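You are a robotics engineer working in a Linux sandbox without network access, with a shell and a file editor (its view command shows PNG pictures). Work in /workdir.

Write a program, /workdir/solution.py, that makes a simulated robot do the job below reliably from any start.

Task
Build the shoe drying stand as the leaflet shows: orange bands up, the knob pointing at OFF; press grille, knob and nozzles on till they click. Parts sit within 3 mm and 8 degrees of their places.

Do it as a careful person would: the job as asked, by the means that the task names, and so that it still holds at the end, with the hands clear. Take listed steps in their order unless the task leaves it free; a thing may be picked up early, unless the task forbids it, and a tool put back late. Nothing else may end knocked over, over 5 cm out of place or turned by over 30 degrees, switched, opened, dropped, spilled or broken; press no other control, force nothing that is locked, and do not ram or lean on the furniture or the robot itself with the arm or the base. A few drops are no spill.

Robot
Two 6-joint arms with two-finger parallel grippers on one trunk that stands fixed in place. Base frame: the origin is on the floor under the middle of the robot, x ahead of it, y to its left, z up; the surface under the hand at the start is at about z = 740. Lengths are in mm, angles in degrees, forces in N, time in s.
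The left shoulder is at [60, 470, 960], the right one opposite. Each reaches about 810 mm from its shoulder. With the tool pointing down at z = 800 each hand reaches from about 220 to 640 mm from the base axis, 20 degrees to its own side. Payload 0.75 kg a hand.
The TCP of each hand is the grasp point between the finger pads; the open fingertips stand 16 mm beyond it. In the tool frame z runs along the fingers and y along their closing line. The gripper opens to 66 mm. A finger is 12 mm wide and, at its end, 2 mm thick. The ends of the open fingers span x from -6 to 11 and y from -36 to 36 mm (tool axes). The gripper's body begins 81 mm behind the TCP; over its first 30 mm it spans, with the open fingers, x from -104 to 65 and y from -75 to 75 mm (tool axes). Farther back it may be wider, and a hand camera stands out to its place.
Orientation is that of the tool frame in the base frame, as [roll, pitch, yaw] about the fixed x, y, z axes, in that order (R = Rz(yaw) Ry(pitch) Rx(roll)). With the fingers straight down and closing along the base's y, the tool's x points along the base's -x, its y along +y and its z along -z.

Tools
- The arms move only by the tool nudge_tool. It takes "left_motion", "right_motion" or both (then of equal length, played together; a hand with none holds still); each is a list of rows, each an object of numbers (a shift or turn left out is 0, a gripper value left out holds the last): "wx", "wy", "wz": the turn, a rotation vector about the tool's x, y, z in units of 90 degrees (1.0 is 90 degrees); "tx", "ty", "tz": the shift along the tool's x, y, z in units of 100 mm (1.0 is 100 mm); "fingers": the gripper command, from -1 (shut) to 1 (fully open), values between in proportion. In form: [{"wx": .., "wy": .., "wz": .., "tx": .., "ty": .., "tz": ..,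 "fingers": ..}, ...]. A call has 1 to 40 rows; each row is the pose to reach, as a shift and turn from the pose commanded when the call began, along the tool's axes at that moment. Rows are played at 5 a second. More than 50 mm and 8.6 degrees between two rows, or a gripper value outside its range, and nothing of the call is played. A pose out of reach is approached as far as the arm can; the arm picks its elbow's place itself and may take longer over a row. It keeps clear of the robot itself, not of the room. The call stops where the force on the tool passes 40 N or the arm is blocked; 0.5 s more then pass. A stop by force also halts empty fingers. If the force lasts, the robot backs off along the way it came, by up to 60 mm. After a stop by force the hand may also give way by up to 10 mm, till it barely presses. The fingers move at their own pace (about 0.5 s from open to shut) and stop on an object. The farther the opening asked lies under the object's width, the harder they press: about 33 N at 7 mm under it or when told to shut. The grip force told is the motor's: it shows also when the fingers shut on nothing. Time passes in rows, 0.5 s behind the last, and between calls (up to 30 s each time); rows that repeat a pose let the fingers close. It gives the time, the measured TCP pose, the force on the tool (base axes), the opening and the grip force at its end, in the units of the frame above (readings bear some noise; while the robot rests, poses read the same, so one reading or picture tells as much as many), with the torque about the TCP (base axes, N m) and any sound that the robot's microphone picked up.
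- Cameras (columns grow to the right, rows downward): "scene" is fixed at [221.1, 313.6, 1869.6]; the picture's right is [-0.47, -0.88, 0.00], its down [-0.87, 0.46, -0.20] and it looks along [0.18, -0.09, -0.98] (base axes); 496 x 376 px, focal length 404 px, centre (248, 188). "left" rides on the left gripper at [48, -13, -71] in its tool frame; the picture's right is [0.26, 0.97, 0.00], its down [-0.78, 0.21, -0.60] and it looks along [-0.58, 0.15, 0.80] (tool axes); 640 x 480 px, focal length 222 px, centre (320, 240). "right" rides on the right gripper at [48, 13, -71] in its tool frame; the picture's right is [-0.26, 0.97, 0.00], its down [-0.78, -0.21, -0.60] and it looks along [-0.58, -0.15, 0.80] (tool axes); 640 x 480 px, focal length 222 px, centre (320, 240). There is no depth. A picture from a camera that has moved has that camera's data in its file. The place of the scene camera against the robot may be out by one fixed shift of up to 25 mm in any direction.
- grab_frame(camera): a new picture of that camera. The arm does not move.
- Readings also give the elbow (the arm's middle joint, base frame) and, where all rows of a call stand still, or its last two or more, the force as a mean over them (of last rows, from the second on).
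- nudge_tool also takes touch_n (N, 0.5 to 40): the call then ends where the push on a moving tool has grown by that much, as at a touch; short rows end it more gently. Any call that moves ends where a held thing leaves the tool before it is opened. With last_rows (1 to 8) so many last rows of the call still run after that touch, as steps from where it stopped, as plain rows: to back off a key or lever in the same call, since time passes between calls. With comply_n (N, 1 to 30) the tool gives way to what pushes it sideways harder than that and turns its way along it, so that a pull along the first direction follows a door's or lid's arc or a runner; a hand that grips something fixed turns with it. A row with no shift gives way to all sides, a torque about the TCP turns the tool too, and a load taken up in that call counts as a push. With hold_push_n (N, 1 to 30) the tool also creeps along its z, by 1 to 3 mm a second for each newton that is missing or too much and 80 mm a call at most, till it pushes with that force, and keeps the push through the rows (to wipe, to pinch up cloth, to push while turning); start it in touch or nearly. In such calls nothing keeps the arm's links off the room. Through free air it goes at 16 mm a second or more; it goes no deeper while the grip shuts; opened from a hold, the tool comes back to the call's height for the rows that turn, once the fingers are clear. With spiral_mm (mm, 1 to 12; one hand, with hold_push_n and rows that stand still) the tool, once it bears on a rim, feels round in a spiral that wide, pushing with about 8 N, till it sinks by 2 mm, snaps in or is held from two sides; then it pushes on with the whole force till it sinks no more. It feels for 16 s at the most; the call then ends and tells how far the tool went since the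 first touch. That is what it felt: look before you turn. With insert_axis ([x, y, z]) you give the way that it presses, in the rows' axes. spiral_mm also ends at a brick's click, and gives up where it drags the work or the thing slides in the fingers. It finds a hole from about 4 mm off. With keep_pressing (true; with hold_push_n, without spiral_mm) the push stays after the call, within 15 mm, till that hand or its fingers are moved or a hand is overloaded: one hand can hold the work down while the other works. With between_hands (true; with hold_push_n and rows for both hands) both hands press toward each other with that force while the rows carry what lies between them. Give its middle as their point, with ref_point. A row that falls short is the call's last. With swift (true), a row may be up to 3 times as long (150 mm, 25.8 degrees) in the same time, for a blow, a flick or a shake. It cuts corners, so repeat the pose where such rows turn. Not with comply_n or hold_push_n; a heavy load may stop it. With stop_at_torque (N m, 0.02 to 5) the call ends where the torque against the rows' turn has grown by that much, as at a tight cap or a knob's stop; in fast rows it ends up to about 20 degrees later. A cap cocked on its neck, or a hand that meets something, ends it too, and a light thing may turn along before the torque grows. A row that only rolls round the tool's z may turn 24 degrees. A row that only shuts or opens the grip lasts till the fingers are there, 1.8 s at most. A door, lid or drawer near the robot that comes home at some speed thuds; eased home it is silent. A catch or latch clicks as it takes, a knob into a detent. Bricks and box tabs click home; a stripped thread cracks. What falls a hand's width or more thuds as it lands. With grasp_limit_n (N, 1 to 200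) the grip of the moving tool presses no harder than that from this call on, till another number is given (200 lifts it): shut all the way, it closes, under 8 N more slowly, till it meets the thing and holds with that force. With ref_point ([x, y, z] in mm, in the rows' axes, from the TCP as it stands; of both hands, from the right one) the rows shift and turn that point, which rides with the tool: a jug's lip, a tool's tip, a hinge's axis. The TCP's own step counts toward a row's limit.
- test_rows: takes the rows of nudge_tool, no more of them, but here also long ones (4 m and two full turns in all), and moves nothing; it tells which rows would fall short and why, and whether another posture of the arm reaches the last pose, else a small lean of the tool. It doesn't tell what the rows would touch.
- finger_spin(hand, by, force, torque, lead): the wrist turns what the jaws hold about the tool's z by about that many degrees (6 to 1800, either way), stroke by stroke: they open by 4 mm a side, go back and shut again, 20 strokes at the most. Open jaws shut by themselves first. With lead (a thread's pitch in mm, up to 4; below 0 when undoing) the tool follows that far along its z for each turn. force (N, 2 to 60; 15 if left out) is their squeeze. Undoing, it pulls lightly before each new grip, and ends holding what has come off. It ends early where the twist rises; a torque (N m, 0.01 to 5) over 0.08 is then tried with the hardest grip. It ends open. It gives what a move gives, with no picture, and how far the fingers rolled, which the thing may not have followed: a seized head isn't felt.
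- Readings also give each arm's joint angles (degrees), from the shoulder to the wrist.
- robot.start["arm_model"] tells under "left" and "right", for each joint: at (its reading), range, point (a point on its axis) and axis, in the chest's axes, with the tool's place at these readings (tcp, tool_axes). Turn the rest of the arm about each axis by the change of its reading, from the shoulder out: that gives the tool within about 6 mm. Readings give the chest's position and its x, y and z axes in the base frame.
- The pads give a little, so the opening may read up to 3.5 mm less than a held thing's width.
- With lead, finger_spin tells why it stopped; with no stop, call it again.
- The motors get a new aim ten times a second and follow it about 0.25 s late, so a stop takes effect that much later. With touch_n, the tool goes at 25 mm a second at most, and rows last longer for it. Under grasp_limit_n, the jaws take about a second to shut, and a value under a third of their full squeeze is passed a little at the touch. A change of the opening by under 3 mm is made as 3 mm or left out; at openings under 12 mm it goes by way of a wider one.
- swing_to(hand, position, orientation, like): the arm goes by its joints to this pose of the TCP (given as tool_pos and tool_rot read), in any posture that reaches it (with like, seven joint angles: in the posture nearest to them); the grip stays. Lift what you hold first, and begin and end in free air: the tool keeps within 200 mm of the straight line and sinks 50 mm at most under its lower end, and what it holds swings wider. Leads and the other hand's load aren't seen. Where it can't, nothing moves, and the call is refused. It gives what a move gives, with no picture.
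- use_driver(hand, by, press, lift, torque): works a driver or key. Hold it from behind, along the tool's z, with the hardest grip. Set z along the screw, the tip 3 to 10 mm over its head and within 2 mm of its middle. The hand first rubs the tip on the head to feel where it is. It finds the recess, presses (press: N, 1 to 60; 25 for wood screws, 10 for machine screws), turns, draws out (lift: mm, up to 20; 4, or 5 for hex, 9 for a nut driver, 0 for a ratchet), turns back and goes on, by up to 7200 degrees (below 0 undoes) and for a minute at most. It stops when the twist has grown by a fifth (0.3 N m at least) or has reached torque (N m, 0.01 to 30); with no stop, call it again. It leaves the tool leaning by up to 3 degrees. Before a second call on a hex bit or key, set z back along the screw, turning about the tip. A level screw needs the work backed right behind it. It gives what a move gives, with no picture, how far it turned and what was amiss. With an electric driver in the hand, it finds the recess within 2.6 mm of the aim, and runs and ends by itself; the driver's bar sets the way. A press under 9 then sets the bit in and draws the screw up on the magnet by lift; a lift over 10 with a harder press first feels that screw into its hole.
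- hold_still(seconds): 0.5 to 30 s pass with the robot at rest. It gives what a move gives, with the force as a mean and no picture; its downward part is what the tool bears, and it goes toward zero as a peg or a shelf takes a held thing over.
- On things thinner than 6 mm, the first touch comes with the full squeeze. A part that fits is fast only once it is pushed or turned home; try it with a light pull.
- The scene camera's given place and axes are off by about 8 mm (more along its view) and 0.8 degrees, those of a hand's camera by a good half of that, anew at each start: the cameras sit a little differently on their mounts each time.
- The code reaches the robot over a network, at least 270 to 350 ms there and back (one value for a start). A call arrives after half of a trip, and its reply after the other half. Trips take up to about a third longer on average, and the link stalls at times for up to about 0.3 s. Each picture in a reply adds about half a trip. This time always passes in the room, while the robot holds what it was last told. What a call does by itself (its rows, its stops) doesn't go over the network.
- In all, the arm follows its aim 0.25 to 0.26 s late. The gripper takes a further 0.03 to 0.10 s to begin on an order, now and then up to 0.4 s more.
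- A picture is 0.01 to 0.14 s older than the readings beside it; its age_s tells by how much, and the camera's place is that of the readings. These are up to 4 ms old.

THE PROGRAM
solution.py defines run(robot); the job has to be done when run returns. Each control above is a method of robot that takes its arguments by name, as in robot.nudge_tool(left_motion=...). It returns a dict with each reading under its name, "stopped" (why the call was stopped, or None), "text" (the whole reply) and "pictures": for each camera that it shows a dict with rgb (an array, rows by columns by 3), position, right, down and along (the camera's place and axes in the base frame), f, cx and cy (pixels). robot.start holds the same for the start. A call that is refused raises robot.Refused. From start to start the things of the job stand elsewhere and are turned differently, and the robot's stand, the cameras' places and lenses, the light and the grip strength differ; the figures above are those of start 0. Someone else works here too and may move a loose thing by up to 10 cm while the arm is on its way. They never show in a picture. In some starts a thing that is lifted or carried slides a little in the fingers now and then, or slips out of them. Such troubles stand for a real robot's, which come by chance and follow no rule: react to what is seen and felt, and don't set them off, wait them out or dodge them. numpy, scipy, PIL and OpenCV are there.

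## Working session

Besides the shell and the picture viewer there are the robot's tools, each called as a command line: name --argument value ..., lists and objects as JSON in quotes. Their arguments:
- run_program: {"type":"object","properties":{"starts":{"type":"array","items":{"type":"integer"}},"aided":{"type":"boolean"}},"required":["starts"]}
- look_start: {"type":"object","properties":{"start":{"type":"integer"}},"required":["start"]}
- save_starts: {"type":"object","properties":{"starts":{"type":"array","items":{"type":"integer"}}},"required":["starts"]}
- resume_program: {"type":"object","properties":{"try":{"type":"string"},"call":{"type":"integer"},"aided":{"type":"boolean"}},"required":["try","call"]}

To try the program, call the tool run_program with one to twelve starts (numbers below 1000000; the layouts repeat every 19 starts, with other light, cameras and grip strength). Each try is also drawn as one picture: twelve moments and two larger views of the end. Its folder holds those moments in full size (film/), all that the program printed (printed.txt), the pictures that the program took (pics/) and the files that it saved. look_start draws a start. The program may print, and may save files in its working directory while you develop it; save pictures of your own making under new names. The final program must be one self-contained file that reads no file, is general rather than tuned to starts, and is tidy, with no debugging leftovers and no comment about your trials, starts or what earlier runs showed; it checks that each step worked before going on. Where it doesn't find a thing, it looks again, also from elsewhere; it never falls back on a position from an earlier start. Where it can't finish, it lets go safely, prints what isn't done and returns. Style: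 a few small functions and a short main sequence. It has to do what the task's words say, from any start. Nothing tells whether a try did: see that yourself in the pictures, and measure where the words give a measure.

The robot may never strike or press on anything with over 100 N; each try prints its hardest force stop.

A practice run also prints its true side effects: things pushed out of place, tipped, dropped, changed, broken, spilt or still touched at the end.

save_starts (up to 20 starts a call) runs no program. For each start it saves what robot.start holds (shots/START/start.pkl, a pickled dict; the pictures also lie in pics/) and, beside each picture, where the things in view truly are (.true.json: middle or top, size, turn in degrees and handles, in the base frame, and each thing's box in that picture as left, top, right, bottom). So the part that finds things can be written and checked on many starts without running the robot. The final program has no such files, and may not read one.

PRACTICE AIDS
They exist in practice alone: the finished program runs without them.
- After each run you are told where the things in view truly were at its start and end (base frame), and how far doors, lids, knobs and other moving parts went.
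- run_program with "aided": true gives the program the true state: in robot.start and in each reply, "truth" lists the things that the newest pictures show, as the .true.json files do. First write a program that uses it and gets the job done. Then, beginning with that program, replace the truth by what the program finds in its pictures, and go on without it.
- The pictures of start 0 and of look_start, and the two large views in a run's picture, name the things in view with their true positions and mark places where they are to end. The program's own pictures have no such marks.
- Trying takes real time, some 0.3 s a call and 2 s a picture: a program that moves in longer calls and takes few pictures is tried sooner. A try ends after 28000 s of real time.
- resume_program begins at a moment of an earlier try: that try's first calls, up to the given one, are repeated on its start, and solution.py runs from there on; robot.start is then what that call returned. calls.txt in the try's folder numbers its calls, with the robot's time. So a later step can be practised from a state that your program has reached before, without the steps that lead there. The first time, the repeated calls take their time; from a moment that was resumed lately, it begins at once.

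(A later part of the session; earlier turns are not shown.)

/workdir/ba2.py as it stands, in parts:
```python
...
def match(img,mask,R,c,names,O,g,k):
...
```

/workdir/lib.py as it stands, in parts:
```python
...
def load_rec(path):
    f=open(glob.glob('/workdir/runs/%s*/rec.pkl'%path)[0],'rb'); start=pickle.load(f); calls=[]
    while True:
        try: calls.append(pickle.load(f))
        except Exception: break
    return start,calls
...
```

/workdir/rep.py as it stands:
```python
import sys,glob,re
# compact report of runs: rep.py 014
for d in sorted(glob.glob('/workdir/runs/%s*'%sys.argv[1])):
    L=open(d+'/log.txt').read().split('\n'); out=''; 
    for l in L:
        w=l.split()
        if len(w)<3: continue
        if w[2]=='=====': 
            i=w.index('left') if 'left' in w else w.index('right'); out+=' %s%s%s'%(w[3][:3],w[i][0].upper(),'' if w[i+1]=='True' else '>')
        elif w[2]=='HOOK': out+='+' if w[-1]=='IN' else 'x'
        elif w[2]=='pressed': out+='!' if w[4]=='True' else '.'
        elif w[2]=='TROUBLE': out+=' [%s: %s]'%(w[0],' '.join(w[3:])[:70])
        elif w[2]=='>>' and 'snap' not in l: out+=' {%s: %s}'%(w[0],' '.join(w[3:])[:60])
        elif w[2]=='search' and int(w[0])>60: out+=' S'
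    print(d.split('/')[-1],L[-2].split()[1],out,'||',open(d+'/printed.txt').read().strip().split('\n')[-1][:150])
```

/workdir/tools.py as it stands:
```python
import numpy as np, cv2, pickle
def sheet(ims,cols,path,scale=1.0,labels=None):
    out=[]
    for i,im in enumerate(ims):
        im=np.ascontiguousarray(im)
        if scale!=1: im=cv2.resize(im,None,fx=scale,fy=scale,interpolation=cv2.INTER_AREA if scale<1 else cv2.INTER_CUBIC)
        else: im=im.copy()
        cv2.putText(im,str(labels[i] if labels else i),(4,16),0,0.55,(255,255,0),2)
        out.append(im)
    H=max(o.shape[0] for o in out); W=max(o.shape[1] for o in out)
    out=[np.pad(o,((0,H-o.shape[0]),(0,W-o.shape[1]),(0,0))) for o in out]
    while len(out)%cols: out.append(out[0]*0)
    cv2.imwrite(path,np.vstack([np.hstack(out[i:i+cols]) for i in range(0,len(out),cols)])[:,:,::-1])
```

```bash
cd /workdir && python rep.py 014 | cut -c1-900; grep -n -B4 -A3 "HOOK filter" runs/014_start0/log.txt | sed 's/  */ /g' | sed -n 1,30p | cut -c1-130; grep "HOOK knob" runs/014_start0/log.txt | sed 's/  */ /g' | head -20;  grep -B6 -m1 "refused" runs/014_start1/log.txt;  grep -B12 -m1 "refused" runs/014_start0/log.txt
```

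```text
014_start0 t1732  filLxxxxxxxxxxxxxx [133: the filter does not go in] filL+. griLxxxxxxxx+.! knoLxxxxxxxxxxxxxx [318: the knob does not go in] knoLxxxxxxxxxxxxxx [419: the knob does not go in] knoLxxxxxxxxxxxxxx [520: the knob does not go in] knoLxxxxxxxxxxxxxx [621: the knob does not go in] knoL [636: the knob is not where it was] S knoL+.! driL+. driL+. driL+. driL [760: the drip cup was missed by the fingers] [763: the robot refused: row 1 steps farther than a row can; nothing moved] [766: the robot refused: row 1 steps farther than a row can; nothing moved] [769: the robot refused: row 1 steps farther than a row can; nothing moved] [772: the robot refused: row 1 steps farther than a row can; nothing moved] [775: the robot refused: row 1 steps farther than a row can; nothing moved] [778: the robot refused: row 1 steps farther than a row can; nothing moved] [781: the robot refused: row
014_start1 t1034  filL+. griL [61: the grille is not where it was] S griLxxxxxx+.! knoR> knoL+.! driL+. driL+. driR> driL+. driRx+. shoL+. shoL+. lonL+. lonL+. cedL+. cedL+. cedL [402: the robot refused: row 1 steps farther than a row can; nothing moved] cedL [405: the robot refused: row 1 steps farther than a row can; nothing moved] cedL [408: the robot refused: row 1 steps farther than a row can; nothing moved] cedL [411: the robot refused: row 1 steps farther than a row can; nothing moved] cedL [414: the robot refused: row 1 steps farther than a row can; nothing moved] cedL [417: the robot refused: row 1 steps farther than a row can; nothing moved] cedL [420: the robot refused: row 1 steps farther than a row can; nothing moved] cedL [423: the robot refused: row 1 steps farther than a row can; nothing moved] || Stopped: a cedar insert could not be fitted. Not fitted: cedar insert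, ceda
12-49 t158 closed [-0.58 -0.12 -4.24] 34.40
13-49 t158 tilt 0 10.15 -4.15
14-51 t163 in hand [ 0.08 0.37 -0.12] [-0.06 -0.03 0.89] 0.73 0 0
15-51 t163 stand [-0.13 0.14 0.19] 0.81
16:54 t171 HOOK filter 0 [-4.4 -0.9 7.3] [-2.8 -0.4 -2.4] [-2.2 -0.2 -1.5] FAIL
17-57 t175 in hand [-0.04 -0.39 -0.02] [-0.73 -0.23 -0.99] 0.73 0 0
18-57 t175 stand [ 0.12 0.14 -0.08] 0.87
19:60 t182 HOOK filter 0 [-3.7 -1.1 6.6] [-2.5 0.1 -1.3] [-3.8 0. -0.2] FAIL
20-63 t186 in hand [-0.1 0.51 -0.04] [0.51 0.08 0.21] 0.73 0 0
21-63 t186 stand [-0.15 -0.2 0.21] 0.85
22:66 t194 HOOK filter 1.20 [-3.6 -0.4 6.8] [-2.7 -0.2 -1.7] [-4.5 0.4 -0.5] FAIL
23-69 t197 in hand [ 0.1 -0.01 -0.18] [-0.39 0.2 -0.09] 0.73 0 0
24-69 t197 stand [ 0.01 -0.08 -0.3 ] 0.85
25:72 t205 HOOK filter -1.20 [-3.8 -2.1 7.1] [-4.5 -1.4 -0.7] [-4.8 -1. -0.3] FAIL
26-75 t209 in hand [-0.13 -0.09 -0.09] [0.05 0.29 0.17] 0.73 0 0
27-75 t209 stand [0.07 0.36 0.1 ] 0.87
28:78 t216 HOOK filter 0 [-3.2 -0.7 7.7] [-3. -0.3 -1.5] [-2.7 -0. -0.7] FAIL
29-81 t220 in hand [ 0.06 0.18 -0.07] [ 0.21 -0.11 -0.26] 0.73 0 0
30-81 t220 stand [-0.01 0.06 0.04] 0.86
31:84 t228 HOOK filter 2.20 [-3.1 0.4 6.6] [-3.6 0.9 -0.9] [-4.1 0. -0.6] FAIL
32-87 t232 in hand [-0.17 0.03 0.01] [-0.04 -0.04 -0.06] 0.73 0 0
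33-87 t232 stand [-0. -0.16 -0.27] 0.88
34:90 t239 HOOK filter -2.20 [-3.6 -2.9 6.8] [-3.9 -1.7 -0.7] [-4.3 -1.1 -0.5] FAIL
35-93 t243 in hand [ 0.11 0.21 -0.14] [-0.06 -0.47 0.47] 0.73 0 0
36-93 t243 stand [-0.02 -0.36 0.34] 0.84
37:96 t251 HOOK filter 0.60 [-4. -0.7 7.4] [-3.6 -0.4 -1.8] [-3.8 0.2 -1. ] FAIL
38-99 t254 in hand [-0.17 0.01 0.05] [-0.11 0.52 -0.25] 0.73 0 0
39-99 t254 stand [-0.02 0.37 0.06] 0.86
40:102 t262 HOOK filter -0.60 [-3.6 -2. 6.6] [-2.9 -0.3 -1.4] [-2.7 -0. -0.7] FAIL
41-105 t266 in hand [-0.01 0.18 -0.1 ] [-0.3 -0.18 -0.07] 0.73 0 0
239 t532 HOOK knob 0 [6.9 0.1 9. ] [ 2.4 -0.8 -0.1] [ 3.4 -0.5 0.7] FAIL
245 t545 HOOK knob 0 [6.4 0.3 7.8] [ 2.5 -0.4 -0.1] [3.9 0.2 0.7] FAIL
251 t559 HOOK knob 1.20 [5.9 1.1 8.3] [ 2.2 0.9 -0.4] [3.5 1.5 0.3] FAIL
257 t572 HOOK knob -1.20 [ 5.6 -1.8 8.4] [ 1.6 -1.5 0.2] [ 3.5 -0.8 0.7] FAIL
263 t585 HOOK knob 0 [6.1 0.5 8.8] [ 2.5 -0.5 -0.1] [ 3.6 -0.4 0.8] FAIL
269 t599 HOOK knob 2.20 [4.7 1.7 8.7] [3. 2.3 0.2] [3.6 2.5 0.7] FAIL
275 t612 HOOK knob -2.20 [ 5.4 -2.1 7.7] [ 2.7 -2.4 0.4] [ 3.3 -2.3 0.9] FAIL
281 t626 HOOK knob 0.60 [ 4.6 -0.1 8.3] [ 2.4 -0.2 -0.2] [3.6 0.3 0.7] FAIL
287 t639 HOOK knob -0.60 [ 6. -0.1 9.2] [ 3.4 -0.9 -0.2] [ 4.2 -1.5 0.9] FAIL
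293 t652 HOOK knob 3.20 [5.7 2.7 8.4] [3.1 2.9 0.2] [3.3 2.7 0.7] FAIL
299 t666 HOOK knob -3.20 [ 5. -3.7 7.4] [ 3.5 -3.8 -0.4] [ 4. -4.5 0.6] FAIL
305 t679 HOOK knob 1.60 [6.2 1.1 7.3] [3.1 0.4 0. ] [3.7 0.9 1.1] FAIL
311 t693 HOOK knob -1.60 [ 6.2 -1.6 8.7] [ 3.6 -2.3 0.3] [ 4.1 -2.6 1. ] FAIL
317 t706 HOOK knob 0 [6. 0.1 8.9] [ 3.2 -0.7 0.6] [ 4. -2. 1.4] FAIL
340 t749 HOOK knob 0 [5.4 0.1 8.3] [ 3.1 -0.6 0. ] [ 3.8 -0.5 0.7] FAIL
346 t763 HOOK knob 0 [ 6. -0.1 9.3] [ 3.5 -0.7 0.2] [ 4.4 -0.3 0.9] FAIL
352 t776 HOOK knob 1.20 [5.6 0.7 7.6] [ 4.3 0.5 -0.1] [4.5 0.6 0.8] FAIL
358 t789 HOOK knob -1.20 [ 5.8 -1.4 8.8] [ 2.7 -1.7 0.4] [ 3.8 -1.1 1.2] FAIL
364 t803 HOOK knob 0 [ 5.2 -0.3 6.6] [ 3.6 -1.2 0. ] [ 4. -0.7 1. ] FAIL
370 t816 HOOK knob 2.20 [6.1 2.7 8.8] [4. 2.1 0.2] [4.1 2.2 0.9] FAIL
391 t982 down 1.86
393 t986 pressed 5 False -0.04
396 t989 on seat [0.57 0.57 0.24 0.2  0.36] [ 0.58 -0.51  0.16]
396 t989 ===== cedar insert left True 1.53 39.00 39.00
398 t997 refit [0.   0.42 0.43] 0.63
402 t1002 refit [ 0.    0.21 -0.1 ] 0.67
402 t1002 TROUBLE the robot refused: row 1 steps farther than a row can; nothing moved
739 t1638 tilt 0 0.00 13.12
741 t1644 in hand [ 0.12 -0.16  0.23] [-2.39  0.12  1.03] 0.81 0 0
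741 t1644 stand [-0.04  0.46 -0.04] 0.65
744 t1652 HOOK drip cup 0 [4.4 0.4 6.3] [-0.8  0.1 -4.9] [ 0.4  0.4 -6.6] IN
745 t1654 down 1.04
747 t1658 pressed 5 False -0.49
750 t1662 on seat [0.82 0.81 0.36 0.31 0.28 0.25 0.13 0.17 0.09] [ 0.68 -0.86  0.64]
750 t1662 ===== drip cup left True 0.73 27.00 27.00
752 t1670 refit [ 0.    0.44 -0.35] 0.85
756 t1675 refit [-0.   -0.28 -0.08] 0.88
760 t1681 closed [-2.21 -1.96 40.74] 0.00
760 t1681 TROUBLE the drip cup was missed by the fingers
763 t1685 TROUBLE the robot refused: row 1 steps farther than a row can; nothing moved
```

```bash
cd /workdir && cat > t18.py <<'E'
from lib import *
start,calls=load_rec(sys.argv[1])
for n in range(int(sys.argv[2]),int(sys.argv[3])+1):
    name,kw,r=calls[n-1]
    if name=='grab_frame': print(n,'look'); continue
    h='left' if 'left_motion' in kw or kw.get('hand')=='left' else 'right'; rows=kw.get(h+'_motion',[{}])
    print(n,name,h,len(rows),np.array([rows[-1].get(k,0) for k in('tx','ty','tz')])*100,np.array([rows[-1].get(k,0) for k in('wx','wy','wz')])*90,r[h+'_tool_pos'],r[h+'_joint angles'],r[h+'_wrist_force'],r['stopped'])
E
python t18.py 014_start0 751 763; python t18.py 014_start1 396 405
```

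```text
751 nudge_tool left 33 [-146.23 -412.96   20.37] [-41.23  -2.4  166.73] [257.6, -142.1, 836.1] [77.4, 51.7, 0.0, 56.0, -23.3, 49.1, -137.6] [0.4, -2.4, 3.1] None
752 look
753 nudge_tool left 6 [-21.13   0.34  39.41] [-0.24 -0.06  0.01] [257.5, -143.2, 804.5] [77.4, 54.6, 0.0, 56.7, -24.5, 45.7, -135.9] [1.1, -1.8, 3.0] None
754 nudge_tool left 2 [-8.57 -0.94 14.03] [-0.28 -0.34  0.27] [257.2, -142.8, 803.4] [77.4, 54.6, 0.0, 56.9, -24.5, 45.3, -135.9] [0.3, -2.7, 1.8] None
755 nudge_tool left 2 [-3.4   0.43 11.27] [-0.41  0.18  0.01] [257.7, -142.6, 802.4] [77.3, 54.6, 0.0, 57.1, -24.5, 45.1, -135.9] [0.7, -2.7, 2.1] None
756 look
757 nudge_tool left 8 [ 3.1   3.87 -5.74] [ 0.25  0.6  -0.31] [256.4, -143.8, 808.4] [77.7, 54.4, 0.0, 56.5, -25.1, 46.2, -134.9] [0.0, 2.7, 2.5] None
758 nudge_tool left 2 [-29.67  -2.83  38.85] [-0.69 -1.18  1.24] [256.3, -144.3, 804.5] [77.7, 54.8, 0.0, 56.5, -25.3, 45.7, -134.7] [-0.9, 2.8, 3.4] None
759 nudge_tool left 2 [-24.93  -2.53  32.42] [-0.97 -0.83  0.57] [256.4, -144.7, 804.6] [77.7, 54.8, 0.0, 56.5, -25.4, 45.5, -134.6] [1.2, -1.2, 2.6] None
760 nudge_tool left 1 [0 0 0] [0 0 0] [256.3, -144.2, 802.6] [77.7, 54.9, 0.0, 56.6, -25.4, 45.5, -134.7] [-0.9, 5.6, 1.8] None
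761 nudge_tool left 1 [0 0 0] [0 0 0] [255.8, -144.5, 802.3] [77.7, 54.9, 0.0, 56.6, -25.2, 45.3, -134.7] [-0.3, -0.2, 2.7] None
762 nudge_tool right 1 [0 0 0] [0 0 0] [328.3, -470.1, 1059.3] [0.9, -17.4, 0.0, 108.3, -1.2, 88.8, -1.3] [-0.4, 0.2, -0.6] None
763 nudge_tool right 1 [ 1.2  -0.61 -0.92] [ 0.12 -0.56  0.21] [328.2, -470.6, 1059.3] [0.8, -17.4, 0.0, 108.4, -1.2, 88.8, -1.2] [3.0, 0.3, 0.1] None
396 look
397 nudge_tool left 29 [ 156.6  -257.26  129.67] [-26.35  29.51 130.68] [328.0, 9.8, 838.0] [72.4, 46.0, 0.0, 68.8, -37.8, 72.9, -71.5] [0.8, -1.8, 3.9] None
398 look
399 nudge_tool left 6 [-23.03   2.11  35.31] [-0.22  0.07 -0.68] [328.7, 7.7, 809.9] [72.5, 48.9, 0.0, 69.1, -38.5, 70.0, -69.4] [-2.9, 7.2, 10.1] None
400 nudge_tool left 2 [-9.04 -1.56 16.11] [ 0.45  0.21 -0.32] [328.7, 7.5, 809.9] [72.4, 48.9, 0.0, 69.1, -38.5, 70.0, -69.5] [-2.6, 8.1, 10.6] None
401 nudge_tool left 2 [-10.12  -2.81  15.93] [ 0.43  0.18 -0.23] [328.8, 7.4, 809.9] [72.4, 48.9, 0.0, 69.0, -38.5, 70.0, -69.5] [-3.0, 5.8, 9.9] None
402 look
403 nudge_tool left 1 [0 0 0] [0 0 0] [329.3, 7.3, 809.9] [72.4, 48.9, 0.0, 69.0, -38.5, 69.8, -69.6] [-1.8, 5.3, 9.2] None
404 nudge_tool right 1 [0 0 0] [0 0 0] [320.2, -478.3, 1061.4] [0.3, -17.4, 0.0, 108.0, -2.7, 91.5, 0.7] [-0.3, 0.7, 0.3] None
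405 nudge_tool right 1 [ 1.93 -0.27 -1.68] [-0.03 -0.17  0.2 ] [319.8, -478.3, 1061.3] [0.3, -17.4, 0.0, 108.0, -2.7, 91.6, 0.7] [2.7, -0.2, -0.7] None
```

```bash
cd /workdir && python - <<'E'
from lib import *
start,calls=load_rec('014_start1')
print(calls[398][2]['text']); print({k:v for k,v in calls[398][2].items() if k not in('text',)}.keys())
import re,collections
for run in ('014_start0','014_start1'):
    start,calls=load_rec(run)
    for n,(name,kw,r) in enumerate(calls,1):
        x=[l for l in r['text'].split('\n') if not re.match(r'(left|right)_|chest|t:|heard',l) and l.strip()]
        if x and name!='grab_frame': print(run,n,x)
print(start['arm_model']['left'])
E
```

```text
t: 999.5
left_tool_pos: [328.7, 7.7, 809.9]
left_tool_rot: [179.8, -35.9, 22.0]
left_wrist_force: [-2.9, 7.2, 10.1]
left_torque: [-0.19, 1.3, 0.04]
left_finger_gap: 39.4
left_finger_force: 0.0
left_joint angles: [72.5, 48.9, 0.0, 69.1, -38.5, 70.0, -69.4]
left_elbow: [139.9, 217.2, 1112.0]
left hand out of reach, approached as far as the arm can: row 5 (row 5: the arm would meet the robot's body; short by 8.0 mm and 0.0 degrees)
right_tool_pos: [320.2, -478.3, 1061.4]
right_tool_rot: [-177.3, -2.0, 179.5]
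right_wrist_force: [0.2, -0.3, -0.4]
right_torque: [0.02, 0.02, -0.01]
right_finger_gap: 65.8
right_finger_force: 0.0
right_joint angles: [0.3, -17.4, 0.0, 108.0, -2.7, 91.5, 0.7]
right_elbow: [27.1, -470.0, 1263.9]
left joints allow a turn about the tool's z of: [10.0, -240.0]
chest position: [-0.1, -0.0, 959.8]
chest axes: [[1.0, 0.0, 0.0], [0.0, 1.0, 0.0], [0.0, 0.0, 1.0]]
dict_keys(['stopped', 't', 'left_tool_pos', 'left_tool_rot', 'left_wrist_force', 'left_torque', 'left_finger_gap', 'left_finger_force', 'left_joint angles', 'left_elbow', 'left hand out of reach, approached as far as the arm can', 'right_tool_pos', 'right_tool_rot', 'right_wrist_force', 'right_torque', 'right_finger_gap', 'right_finger_force', 'right_joint angles', 'right_elbow', "left joints allow a turn about the tool's z of", 'chest position', 'chest axes', 'pictures'])
014_start0 3 ["left joints allow a turn about the tool's z of: [150.0, -190.0]"]
014_start0 5 ["left joints allow a turn about the tool's z of: [230.0, -110.0]"]
014_start0 7 ["left joints allow a turn about the tool's z of: [110.0, -230.0]"]
014_start0 9 ["left joints allow a turn about the tool's z of: [310.0, -30.0]"]
014_start0 11 ["left joints allow a turn about the tool's z of: [150.0, -190.0]"]
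014_start0 13 ["left joints allow a turn about the tool's z of: [220.0, -120.0]"]
014_start0 15 ["left joints allow a turn about the tool's z of: [30.0, -310.0]"]
014_start0 17 ["left joints allow a turn about the tool's z of: [220.0, -120.0]"]
014_start0 19 ["left joints allow a turn about the tool's z of: [80.0, -260.0]"]
014_start0 21 ["left joints allow a turn about the tool's z of: [170.0, -170.0]"]
014_start0 22 ["right joints allow a turn about the tool's z of: [150.0, -190.0]"]
014_start0 24 ["right joints allow a turn about the tool's z of: [100.0, -240.0]"]
014_start0 26 ["right joints allow a turn about the tool's z of: [240.0, -100.0]"]
014_start0 28 ["right joints allow a turn about the tool's z of: [310.0, -30.0]"]
014_start0 30 ["right joints allow a turn about the tool's z of: [100.0, -240.0]"]
014_start0 32 ["right joints allow a turn about the tool's z of: [160.0, -180.0]"]
014_start0 34 ["right joints allow a turn about the tool's z of: [160.0, -180.0]"]
014_start0 36 ["right joints allow a turn about the tool's z of: [50.0, -290.0]"]
014_start0 38 ["right joints allow a turn about the tool's z of: [180.0, -160.0]"]
014_start0 40 ["right joints allow a turn about the tool's z of: [170.0, -170.0]"]
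014_start0 41 ["left joints allow a turn about the tool's z of: [150.0, -190.0]"]
014_start0 43 ["left joints allow a turn about the tool's z of: [150.0, -190.0]"]
014_start0 44 ["left joints allow a turn about the tool's z of: [150.0, -190.0]"]
014_start0 46 ["left joints allow a turn about the tool's z of: [150.0, -190.0]"]
014_start0 47 ["left joints allow a turn about the tool's z of: [150.0, -190.0]"]
014_start0 48 ["left joints allow a turn about the tool's z of: [150.0, -190.0]"]
014_start0 49 ["left joints allow a turn about the tool's z of: [150.0, -190.0]"]
014_start0 50 ["left joints allow a turn about the tool's z of: [50.0, -290.0]"]
014_start0 52 ["left joints allow a turn about the tool's z of: [40.0, -300.0]"]
014_start0 53 ["left joints allow a turn about the tool's z of: [40.0, -300.0]"]
014_start0 54 ["left joints allow a turn about the tool's z of: [60.0, -290.0]"]
014_start0 55 ["left joints allow a turn about the tool's z of: [60.0, -290.0]"]
014_start0 56 ["left joints allow a turn about the tool's z of: [50.0, -300.0]"]
014_start0 58 ["left joints allow a turn about the tool's z of: [40.0, -300.0]"]
014_start0 59 ["left joints allow a turn about the tool's z of: [40.0, -300.0]"]
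014_start0 60 ["left joints allow a turn about the tool's z of: [60.0, -290.0]"]
014_start0 61 ["left joints allow a turn about the tool's z of: [60.0, -290.0]"]
014_start0 62 ["left joints allow a turn about the tool's z of: [50.0, -290.0]"]
014_start0 64 ["left joints allow a turn about the tool's z of: [40.0, -300.0]"]
014_start0 65 ["left joints allow a turn about the tool's z of: [40.0, -300.0]"]
014_start0 66 ["left joints allow a turn about the tool's z of: [60.0, -290.0]"]
014_start0 67 ["left joints allow a turn about the tool's z of: [60.0, -290.0]"]
014_start0 68 ["left joints allow a turn about the tool's z of: [50.0, -300.0]"]
014_start0 70 ["left joints allow a turn about the tool's z of: [40.0, -300.0]"]
014_start0 71 ["left joints allow a turn about the tool's z of: [40.0, -300.0]"]
014_start0 72 ["left joints allow a turn about the tool's z of: [50.0, -290.0]"]
014_start0 73 ["left joints allow a turn about the tool's z of: [60.0, -290.0]"]
014_start0 74 ["left joints allow a turn about the tool's z of: [50.0, -300.0]"]
014_start0 76 ["left joints allow a turn about the tool's z of: [40.0, -300.0]"]
014_start0 77 ["left joints allow a turn about the tool's z of: [40.0, -300.0]"]
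014_start0 78 ["left joints allow a turn about the tool's z of: [60.0, -290.0]"]
014_start0 79 ["left joints allow a turn about the tool's z of: [60.0, -290.0]"]
014_start0 80 ["left joints allow a turn about the tool's z of: [50.0, -300.0]"]
014_start0 82 ["left joints allow a turn about the tool's z of: [40.0, -300.0]"]
014_start0 83 ["left joints allow a turn about the tool's z of: [40.0, -300.0]"]
014_start0 84 ["left joints allow a turn about the tool's z of: [50.0, -290.0]"]
014_start0 85 ["left joints allow a turn about the tool's z of: [60.0, -290.0]"]
014_start0 86 ["left joints allow a turn about the tool's z of: [50.0, -300.0]"]
014_start0 88 ["left joints allow a turn about the tool's z of: [40.0, -300.0]"]
014_start0 89 ["left joints allow a turn about the tool's z of: [40.0, -300.0]"]
014_start0 90 ["left joints allow a turn about the tool's z of: [50.0, -290.0]"]
014_start0 91 ["left joints allow a turn about the tool's z of: [60.0, -290.0]"]
014_start0 92 ["left joints allow a turn about the tool's z of: [50.0, -300.0]"]
014_start0 94 ["left joints allow a turn about the tool's z of: [40.0, -300.0]"]
014_start0 95 ["left joints allow a turn about the tool's z of: [40.0, -300.0]"]
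014_start0 96 ["left joints allow a turn about the tool's z of: [50.0, -290.0]"]
014_start0 97 ["left joints allow a turn about the tool's z of: [60.0, -290.0]"]
014_start0 98 ["left joints allow a turn about the tool's z of: [50.0, -300.0]"]
014_start0 100 ["left joints allow a turn about the tool's z of: [40.0, -300.0]"]
014_start0 101 ["left joints allow a turn about the tool's z of: [40.0, -300.0]"]
014_start0 102 ["left joints allow a turn about the tool's z of: [50.0, -290.0]"]
014_start0 103 ["left joints allow a turn about the tool's z of: [60.0, -290.0]"]
014_start0 104 ["left joints allow a turn about the tool's z of: [50.0, -300.0]"]
014_start0 106 ["left joints allow a turn about the tool's z of: [40.0, -300.0]"]
014_start0 107 ["left joints allow a turn about the tool's z of: [40.0, -300.0]"]
014_start0 108 ["left joints allow a turn about the tool's z of: [50.0, -290.0]"]
014_start0 109 ["left joints allow a turn about the tool's z of: [60.0, -290.0]"]
014_start0 110 ["left joints allow a turn about the tool's z of: [50.0, -300.0]"]
014_start0 112 ["left joints allow a turn about the tool's z of: [40.0, -300.0]"]
014_start0 113 ["left joints allow a turn about the tool's z of: [40.0, -300.0]"]
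014_start0 114 ["left joints allow a turn about the tool's z of: [50.0, -290.0]"]
014_start0 115 ["left joints allow a turn about the tool's z of: [60.0, -290.0]"]
014_start0 116 ["left joints allow a turn about the tool's z of: [50.0, -300.0]"]
014_start0 118 ["left joints allow a turn about the tool's z of: [40.0, -300.0]"]
014_start0 119 ["left joints allow a turn about the tool's z of: [40.0, -300.0]"]
014_start0 120 ["left joints allow a turn about the tool's z of: [50.0, -290.0]"]
014_start0 121 ["left joints allow a turn about the tool's z of: [60.0, -290.0]"]
014_start0 122 ["left joints allow a turn about the tool's z of: [50.0, -300.0]"]
014_start0 124 ["left joints allow a turn about the tool's z of: [40.0, -300.0]"]
014_start0 125 ["left joints allow a turn about the tool's z of: [40.0, -300.0]"]
014_start0 126 ["left joints allow a turn about the tool's z of: [50.0, -290.0]"]
014_start0 127 ["left joints allow a turn about the tool's z of: [50.0, -290.0]"]
014_start0 128 ["left joints allow a turn about the tool's z of: [50.0, -300.0]"]
014_start0 130 ["left joints allow a turn about the tool's z of: [40.0, -300.0]"]
014_start0 131 ["left joints allow a turn about the tool's z of: [40.0, -300.0]"]
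014_start0 132 ["left joints allow a turn about the tool's z of: [50.0, -290.0]"]
014_start0 133 ["left joints allow a turn about the tool's z of: [60.0, -290.0]"]
014_start0 134 ["left joints allow a turn about the tool's z of: [60.0, -280.0]"]
014_start0 135 ["left joints allow a turn about the tool's z of: [150.0, -200.0]"]
014_start0 137 ["left joints allow a turn about the tool's z of: [150.0, -200.0]"]
014_start0 138 ["left joints allow a turn about the tool's z of: [150.0, -200.0]"]
014_start0 139 ["left joints allow a turn about the tool's z of: [150.0, -200.0]"]
014_start0 141 ["left joints allow a turn about the tool's z of: [150.0, -200.0]"]
014_start0 142 ["left joints allow a turn about the tool's z of: [150.0, -190.0]"]
014_start0 143 ["right joints allow a turn about the tool's z of: [170.0, -170.0]"]
014_start0 144 ["right joints allow a turn about the tool's z of: [170.0, -170.0]"]
014_start0 145 ["left joints allow a turn about the tool's z of: [150.0, -190.0]"]
014_start0 147 ["left joints allow a turn about the tool's z of: [150.0, -190.0]"]
014_start0 149 ["left joints allow a turn about the tool's z of: [150.0, -190.0]"]
014_start0 150 ["left joints allow a turn about the tool's z of: [150.0, -190.0]"]
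014_start0 151 ["left joints allow a turn about the tool's z of: [70.0, -270.0]"]
014_start0 153 ["left joints allow a turn about the tool's z of: [70.0, -270.0]"]
014_start0 154 ["left joints allow a turn about the tool's z of: [70.0, -270.0]"]
014_start0 155 ["left joints allow a turn about the tool's z of: [60.0, -290.0]"]
014_start0 156 ["left joints allow a turn about the tool's z of: [60.0, -290.0]"]
014_start0 157 ["left joints allow a turn about the tool's z of: [60.0, -290.0]"]
014_start0 158 ["left joints allow a turn about the tool's z of: [60.0, -290.0]"]
014_start0 159 ["left joints allow a turn about the tool's z of: [60.0, -290.0]"]
014_start0 160 ["left joints allow a turn about the tool's z of: [70.0, -280.0]"]
014_start0 162 ["left joints allow a turn about the tool's z of: [230.0, -110.0]"]
014_start0 164 ["left joints allow a turn about the tool's z of: [230.0, -110.0]"]
014_start0 166 ["left joints allow a turn about the tool's z of: [230.0, -110.0]"]
014_start0 167 ["left joints allow a turn about the tool's z of: [230.0, -110.0]"]
014_start0 168 ["left joints allow a turn about the tool's z of: [50.0, -290.0]"]
014_start0 170 ["left joints allow a turn about the tool's z of: [60.0, -290.0]"]
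014_start0 171 ["left joints allow a turn about the tool's z of: [60.0, -290.0]"]
014_start0 172 ["left joints allow a turn about the tool's z of: [60.0, -280.0]"]
014_start0 173 ["left joints allow a turn about the tool's z of: [60.0, -280.0]"]
014_start0 174 ["left joints allow a turn about the tool's z of: [60.0, -290.0]"]
014_start0 176 ["left joints allow a turn about the tool's z of: [60.0, -290.0]"]
014_start0 177 ["left joints allow a turn about the tool's z of: [60.0, -290.0]"]
014_start0 178 ["left joints allow a turn about the tool's z of: [60.0, -280.0]"]
014_start0 179 ["left joints allow a turn about the tool's z of: [60.0, -280.0]"]
014_start0 180 ["left joints allow a turn about the tool's z of: [60.0, -290.0]"]
014_start0 182 ["left joints allow a turn about the tool's z of: [60.0, -290.0]"]
014_start0 183 ["left joints allow a turn about the tool's z of: [60.0, -290.0]"]
014_start0 184 ["left joints allow a turn about the tool's z of: [60.0, -280.0]"]
014_start0 185 ["left joints allow a turn about the tool's z of: [60.0, -280.0]"]
014_start0 186 ["left joints allow a turn about the tool's z of: [60.0, -290.0]"]
014_start0 188 ["left joints allow a turn about the tool's z of: [60.0, -290.0]"]
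014_start0 189 ["left joints allow a turn about the tool's z of: [60.0, -290.0]"]
014_start0 190 ["left joints allow a turn about the tool's z of: [60.0, -280.0]"]
014_start0 191 ["left joints allow a turn about the tool's z of: [60.0, -280.0]"]
014_start0 192 ["left joints allow a turn about the tool's z of: [60.0, -290.0]"]
014_start0 194 ["left joints allow a turn about the tool's z of: [60.0, -290.0]"]
014_start0 195 ["left joints allow a turn about the tool's z of: [60.0, -290.0]"]
014_start0 196 ["left joints allow a turn about the tool's z of: [60.0, -280.0]"]
014_start0 197 ["left joints allow a turn about the tool's z of: [60.0, -280.0]"]
014_start0 198 ["left joints allow a turn about the tool's z of: [60.0, -290.0]"]
014_start0 200 ["left joints allow a turn about the tool's z of: [60.0, -290.0]"]
014_start0 201 ["left joints allow a turn about the tool's z of: [60.0, -290.0]"]
014_start0 202 ["left joints allow a turn about the tool's z of: [60.0, -280.0]"]
014_start0 203 ["left joints allow a turn about the tool's z of: [60.0, -280.0]"]
014_start0 204 ["left joints allow a turn about the tool's z of: [60.0, -290.0]"]
014_start0 206 ["left joints allow a turn about the tool's z of: [60.0, -290.0]"]
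014_start0 207 ["left joints allow a turn about the tool's z of: [60.0, -290.0]"]
014_start0 208 ["left joints allow a turn about the tool's z of: [60.0, -280.0]"]
014_start0 209 ["left joints allow a turn about the tool's z of: [60.0, -280.0]"]
014_start0 210 ["left joints allow a turn about the tool's z of: [60.0, -290.0]"]
014_start0 212 ["left joints allow a turn about the tool's z of: [60.0, -290.0]"]
014_start0 213 ["left joints allow a turn about the tool's z of: [60.0, -290.0]"]
014_start0 214 ["left joints allow a turn about the tool's z of: [60.0, -280.0]"]
014_start0 215 ["left joints allow a turn about the tool's z of: [60.0, -280.0]"]
014_start0 216 ["left joints allow a turn about the tool's z of: [60.0, -290.0]"]
014_start0 218 ["left joints allow a turn about the tool's z of: [60.0, -290.0]"]
014_start0 219 ["left joints allow a turn about the tool's z of: [60.0, -290.0]"]
014_start0 220 ["left joints allow a turn about the tool's z of: [60.0, -280.0]"]
< truncated lines 190-792 >
...]"]
014_start1 219 ["left joints allow a turn about the tool's z of: [290.0, -50.0]"]
014_start1 221 ["left joints allow a turn about the tool's z of: [300.0, -50.0]"]
014_start1 222 ["left joints allow a turn about the tool's z of: [300.0, -50.0]"]
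014_start1 223 ["left joints allow a turn about the tool's z of: [300.0, -40.0]"]
014_start1 224 ["left joints allow a turn about the tool's z of: [300.0, -50.0]"]
014_start1 225 ["left joints allow a turn about the tool's z of: [300.0, -50.0]"]
014_start1 226 ["left joints allow a turn about the tool's z of: [300.0, -50.0]"]
014_start1 227 ["left joints allow a turn about the tool's z of: [300.0, -50.0]"]
014_start1 228 ["left joints allow a turn about the tool's z of: [300.0, -40.0]"]
014_start1 230 ["left joints allow a turn about the tool's z of: [170.0, -170.0]"]
014_start1 231 ["right joints allow a turn about the tool's z of: [300.0, -40.0]"]
014_start1 233 ["right joints allow a turn about the tool's z of: [300.0, -40.0]"]
014_start1 234 ["right joints allow a turn about the tool's z of: [300.0, -40.0]"]
014_start1 235 ["right joints allow a turn about the tool's z of: [300.0, -40.0]"]
014_start1 237 ["right joints allow a turn about the tool's z of: [300.0, -40.0]"]
014_start1 238 ["right joints allow a turn about the tool's z of: [300.0, -40.0]"]
014_start1 239 ["right joints allow a turn about the tool's z of: [160.0, -180.0]"]
014_start1 241 ["right joints allow a turn about the tool's z of: [160.0, -180.0]"]
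014_start1 242 ["right joints allow a turn about the tool's z of: [160.0, -180.0]"]
014_start1 243 ["right joints allow a turn about the tool's z of: [160.0, -180.0]"]
014_start1 245 ["right joints allow a turn about the tool's z of: [170.0, -170.0]"]
014_start1 246 ["left joints allow a turn about the tool's z of: [100.0, -250.0]"]
014_start1 248 ["left joints allow a turn about the tool's z of: [100.0, -250.0]"]
014_start1 250 ["left joints allow a turn about the tool's z of: [90.0, -250.0]"]
014_start1 251 ["left joints allow a turn about the tool's z of: [90.0, -250.0]"]
014_start1 252 ["left joints allow a turn about the tool's z of: [90.0, -250.0]"]
014_start1 253 ["left joints allow a turn about the tool's z of: [90.0, -250.0]"]
014_start1 254 ["left joints allow a turn about the tool's z of: [170.0, -180.0]"]
014_start1 256 ["left joints allow a turn about the tool's z of: [170.0, -180.0]"]
014_start1 257 ["left joints allow a turn about the tool's z of: [170.0, -180.0]"]
014_start1 258 ["left joints allow a turn about the tool's z of: [170.0, -170.0]"]
014_start1 259 ["left joints allow a turn about the tool's z of: [170.0, -170.0]"]
014_start1 260 ["left joints allow a turn about the tool's z of: [170.0, -170.0]"]
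014_start1 261 ["left joints allow a turn about the tool's z of: [170.0, -170.0]"]
014_start1 262 ["left joints allow a turn about the tool's z of: [170.0, -170.0]"]
014_start1 263 ["left joints allow a turn about the tool's z of: [170.0, -170.0]"]
014_start1 265 ["left joints allow a turn about the tool's z of: [170.0, -170.0]"]
014_start1 266 ["right joints allow a turn about the tool's z of: [120.0, -220.0]"]
014_start1 268 ["right joints allow a turn about the tool's z of: [130.0, -210.0]"]
014_start1 270 ["right joints allow a turn about the tool's z of: [140.0, -210.0]"]
014_start1 271 ["right joints allow a turn about the tool's z of: [140.0, -210.0]"]
014_start1 272 ["right joints allow a turn about the tool's z of: [140.0, -210.0]"]
014_start1 273 ["right joints allow a turn about the tool's z of: [250.0, -100.0]"]
014_start1 274 ["right joints allow a turn about the tool's z of: [270.0, -70.0]"]
014_start1 276 ["right joints allow a turn about the tool's z of: [270.0, -80.0]"]
014_start1 277 ["right joints allow a turn about the tool's z of: [270.0, -80.0]"]
014_start1 278 ["right joints allow a turn about the tool's z of: [300.0, -50.0]"]
014_start1 279 ["right joints allow a turn about the tool's z of: [300.0, -40.0]"]
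014_start1 280 ["right joints allow a turn about the tool's z of: [270.0, -70.0]"]
014_start1 282 ["right joints allow a turn about the tool's z of: [270.0, -80.0]"]
014_start1 283 ["right joints allow a turn about the tool's z of: [270.0, -80.0]"]
014_start1 284 ["right joints allow a turn about the tool's z of: [300.0, -50.0]"]
014_start1 285 ["right joints allow a turn about the tool's z of: [290.0, -50.0]"]
014_start1 286 ["right joints allow a turn about the tool's z of: [300.0, -50.0]"]
014_start1 287 ["right joints allow a turn about the tool's z of: [300.0, -50.0]"]
014_start1 288 ["right joints allow a turn about the tool's z of: [300.0, -50.0]"]
014_start1 289 ["right joints allow a turn about the tool's z of: [300.0, -40.0]"]
014_start1 291 ["right joints allow a turn about the tool's z of: [170.0, -170.0]"]
014_start1 292 ["right joints allow a turn about the tool's z of: [170.0, -170.0]"]
014_start1 293 ["left joints allow a turn about the tool's z of: [240.0, -100.0]"]
014_start1 295 ["left joints allow a turn about the tool's z of: [240.0, -110.0]"]
014_start1 297 ["left joints allow a turn about the tool's z of: [240.0, -100.0]"]
014_start1 298 ["left joints allow a turn about the tool's z of: [240.0, -100.0]"]
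014_start1 299 ["left joints allow a turn about the tool's z of: [40.0, -300.0]"]
014_start1 301 ["left joints allow a turn about the tool's z of: [40.0, -300.0]"]
014_start1 302 ["left joints allow a turn about the tool's z of: [40.0, -300.0]"]
014_start1 303 ["left joints allow a turn about the tool's z of: [40.0, -300.0]"]
014_start1 304 ["left joints allow a turn about the tool's z of: [40.0, -300.0]"]
014_start1 305 ["left joints allow a turn about the tool's z of: [40.0, -300.0]"]
014_start1 306 ["left joints allow a turn about the tool's z of: [40.0, -300.0]"]
014_start1 307 ["left joints allow a turn about the tool's z of: [40.0, -300.0]"]
014_start1 308 ["left joints allow a turn about the tool's z of: [40.0, -300.0]"]
014_start1 310 ["left joints allow a turn about the tool's z of: [140.0, -200.0]"]
014_start1 312 ["left joints allow a turn about the tool's z of: [140.0, -200.0]"]
014_start1 314 ["left joints allow a turn about the tool's z of: [140.0, -210.0]"]
014_start1 315 ["left joints allow a turn about the tool's z of: [140.0, -210.0]"]
014_start1 316 ["left joints allow a turn about the tool's z of: [290.0, -50.0]"]
014_start1 318 ["left joints allow a turn about the tool's z of: [290.0, -50.0]"]
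014_start1 319 ["left joints allow a turn about the tool's z of: [290.0, -50.0]"]
014_start1 320 ["left joints allow a turn about the tool's z of: [280.0, -70.0]"]
014_start1 321 ["left joints allow a turn about the tool's z of: [280.0, -60.0]"]
014_start1 322 ["left joints allow a turn about the tool's z of: [280.0, -60.0]"]
014_start1 323 ["left joints allow a turn about the tool's z of: [280.0, -60.0]"]
014_start1 324 ["left joints allow a turn about the tool's z of: [280.0, -60.0]"]
014_start1 325 ["left joints allow a turn about the tool's z of: [270.0, -70.0]"]
014_start1 327 ["left joints allow a turn about the tool's z of: [70.0, -270.0]"]
014_start1 329 ["left joints allow a turn about the tool's z of: [70.0, -280.0]"]
014_start1 330 ["left joints allow a turn about the tool's z of: [70.0, -280.0]"]
014_start1 332 ["left joints allow a turn about the tool's z of: [60.0, -280.0]"]
014_start1 333 ["left joints allow a turn about the tool's z of: [60.0, -280.0]"]
014_start1 334 ["left joints allow a turn about the tool's z of: [170.0, -180.0]"]
014_start1 336 ["left joints allow a turn about the tool's z of: [170.0, -180.0]"]
014_start1 337 ["left joints allow a turn about the tool's z of: [170.0, -180.0]"]
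014_start1 338 ["left joints allow a turn about the tool's z of: [170.0, -170.0]"]
014_start1 339 ["left joints allow a turn about the tool's z of: [170.0, -170.0]"]
014_start1 340 ["left joints allow a turn about the tool's z of: [170.0, -180.0]"]
014_start1 341 ["left joints allow a turn about the tool's z of: [170.0, -170.0]"]
014_start1 342 ["left joints allow a turn about the tool's z of: [170.0, -170.0]"]
014_start1 343 ["left joints allow a turn about the tool's z of: [170.0, -170.0]"]
014_start1 345 ["left joints allow a turn about the tool's z of: [250.0, -90.0]"]
014_start1 347 ["left joints allow a turn about the tool's z of: [260.0, -90.0]"]
014_start1 349 ["left joints allow a turn about the tool's z of: [260.0, -80.0]"]
014_start1 350 ["left joints allow a turn about the tool's z of: [260.0, -80.0]"]
014_start1 351 ["left joints allow a turn about the tool's z of: [230.0, -120.0]"]
014_start1 353 ["left joints allow a turn about the tool's z of: [230.0, -120.0]"]
014_start1 354 ["left joints allow a turn about the tool's z of: [230.0, -120.0]"]
014_start1 355 ["left joints allow a turn about the tool's z of: [200.0, -140.0]"]
014_start1 356 ["left joints allow a turn about the tool's z of: [200.0, -140.0]"]
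014_start1 357 ["left joints allow a turn about the tool's z of: [200.0, -140.0]"]
014_start1 358 ["left joints allow a turn about the tool's z of: [200.0, -140.0]"]
014_start1 359 ["left joints allow a turn about the tool's z of: [200.0, -140.0]"]
014_start1 360 ["left joints allow a turn about the tool's z of: [200.0, -150.0]"]
014_start1 362 ["left joints allow a turn about the tool's z of: [280.0, -60.0]"]
014_start1 364 ["left joints allow a turn about the tool's z of: [280.0, -60.0]"]
014_start1 366 ["left joints allow a turn about the tool's z of: [280.0, -60.0]"]
014_start1 367 ["left joints allow a turn about the tool's z of: [280.0, -60.0]"]
014_start1 368 ["left joints allow a turn about the tool's z of: [70.0, -270.0]"]
014_start1 369 ["left joints allow a turn about the tool's z of: [40.0, -300.0]"]
014_start1 371 ["left joints allow a turn about the tool's z of: [40.0, -300.0]"]
014_start1 372 ["left joints allow a turn about the tool's z of: [40.0, -300.0]"]
014_start1 373 ["left joints allow a turn about the tool's z of: [40.0, -300.0]"]
014_start1 374 ["left joints allow a turn about the tool's z of: [40.0, -300.0]"]
014_start1 375 ["left joints allow a turn about the tool's z of: [40.0, -300.0]"]
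014_start1 376 ["left joints allow a turn about the tool's z of: [40.0, -300.0]"]
014_start1 377 ["left joints allow a turn about the tool's z of: [40.0, -300.0]"]
014_start1 378 ["left joints allow a turn about the tool's z of: [40.0, -300.0]"]
014_start1 380 ["left joints allow a turn about the tool's z of: [180.0, -160.0]"]
014_start1 382 ["left joints allow a turn about the tool's z of: [180.0, -160.0]"]
014_start1 384 ["left joints allow a turn about the tool's z of: [180.0, -160.0]"]
014_start1 385 ["left joints allow a turn about the tool's z of: [180.0, -160.0]"]
014_start1 386 ["left joints allow a turn about the tool's z of: [170.0, -170.0]"]
014_start1 388 ["left joints allow a turn about the tool's z of: [170.0, -170.0]"]
014_start1 389 ["left joints allow a turn about the tool's z of: [170.0, -170.0]"]
014_start1 390 ["left joints allow a turn about the tool's z of: [170.0, -170.0]"]
014_start1 391 ["left joints allow a turn about the tool's z of: [170.0, -170.0]"]
014_start1 392 ["left joints allow a turn about the tool's z of: [170.0, -170.0]"]
014_start1 393 ["left joints allow a turn about the tool's z of: [170.0, -170.0]"]
014_start1 394 ["left joints allow a turn about the tool's z of: [170.0, -170.0]"]
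014_start1 395 ["left joints allow a turn about the tool's z of: [170.0, -170.0]"]
014_start1 397 ["left joints allow a turn about the tool's z of: [100.0, -240.0]"]
014_start1 399 ["left hand out of reach, approached as far as the arm can: row 5 (row 5: the arm would meet the robot's body; short by 8.0 mm and 0.0 degrees)", "left joints allow a turn about the tool's z of: [10.0, -240.0]"]
014_start1 400 ["left hand out of reach, approached as far as the arm can: row 1 (row 1: the arm would meet the robot's body; short by 19.0 mm and 1.0 degrees)", "left joints allow a turn about the tool's z of: [10.0, -240.0]"]
014_start1 401 ["left hand out of reach, approached as far as the arm can: row 1 (row 1: the arm would meet the robot's body; short by 19.0 mm and 1.0 degrees)", "left joints allow a turn about the tool's z of: [10.0, -240.0]"]
014_start1 403 ["left joints allow a turn about the tool's z of: [10.0, -240.0]"]
014_start1 404 ["right joints allow a turn about the tool's z of: [170.0, -170.0]"]
014_start1 405 ["right joints allow a turn about the tool's z of: [170.0, -170.0]"]
014_start1 406 ["left joints allow a turn about the tool's z of: [10.0, -240.0]"]
014_start1 407 ["right joints allow a turn about the tool's z of: [170.0, -170.0]"]
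014_start1 408 ["right joints allow a turn about the tool's z of: [170.0, -170.0]"]
014_start1 409 ["left joints allow a turn about the tool's z of: [10.0, -240.0]"]
014_start1 410 ["right joints allow a turn about the tool's z of: [170.0, -170.0]"]
014_start1 411 ["right joints allow a turn about the tool's z of: [170.0, -170.0]"]
014_start1 412 ["left joints allow a turn about the tool's z of: [10.0, -240.0]"]
014_start1 413 ["right joints allow a turn about the tool's z of: [170.0, -170.0]"]
014_start1 414 ["right joints allow a turn about the tool's z of: [170.0, -170.0]"]
014_start1 415 ["left joints allow a turn about the tool's z of: [10.0, -240.0]"]
014_start1 416 ["right joints allow a turn about the tool's z of: [170.0, -170.0]"]
014_start1 417 ["right joints allow a turn about the tool's z of: [170.0, -170.0]"]
014_start1 418 ["left joints allow a turn about the tool's z of: [10.0, -240.0]"]
014_start1 419 ["right joints allow a turn about the tool's z of: [170.0, -170.0]"]
014_start1 420 ["right joints allow a turn about the tool's z of: [170.0, -170.0]"]
014_start1 421 ["left joints allow a turn about the tool's z of: [10.0, -240.0]"]
014_start1 422 ["right joints allow a turn about the tool's z of: [170.0, -170.0]"]
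014_start1 423 ["right joints allow a turn about the tool's z of: [170.0, -170.0]"]
014_start1 424 ["left joints allow a turn about the tool's z of: [10.0, -240.0]"]
014_start1 425 ["right joints allow a turn about the tool's z of: [170.0, -170.0]"]
014_start1 426 ["right joints allow a turn about the tool's z of: [170.0, -170.0]"]
{'at': [53.66, 24.88, 0.0, 72.5, -0.01, 83.62, 53.33], 'range': [[-175.0, 175.0], [-104.0, 70.0], [0.0, 0.0], [2.0, 178.0], [-175.0, 175.0], [-105.0, 126.0], [-175.0, 175.0]], 'point': [[60.0, 470.0, -48.0], [60.0, 470.0, 0.0], [60.0, 470.0, 0.0], [166.8, 324.8, 247.1], [284.3, 165.0, 221.4], [343.1, 85.2, 208.6], [342.0, 86.6, 103.8]], 'axis': [[0.0, 0.0, -1.0], [0.8055, 0.5925, 0.0], [0.0, 0.0, 0.0], [0.8055, 0.5925, 0.0], [-0.5876, 0.7989, 0.1285], [0.8056, 0.5925, 0.0002], [0.0102, -0.0142, 0.9998]], 'slides': [False, False, False, False, False, False, False], 'tcp': [341.1, 88.0, 8.9], 'tool_axes': [[-0.9999, 0.0049, 0.0094], [0.0051, 0.9999, 0.0141], [-0.0094, 0.0141, -0.9999]]}
```

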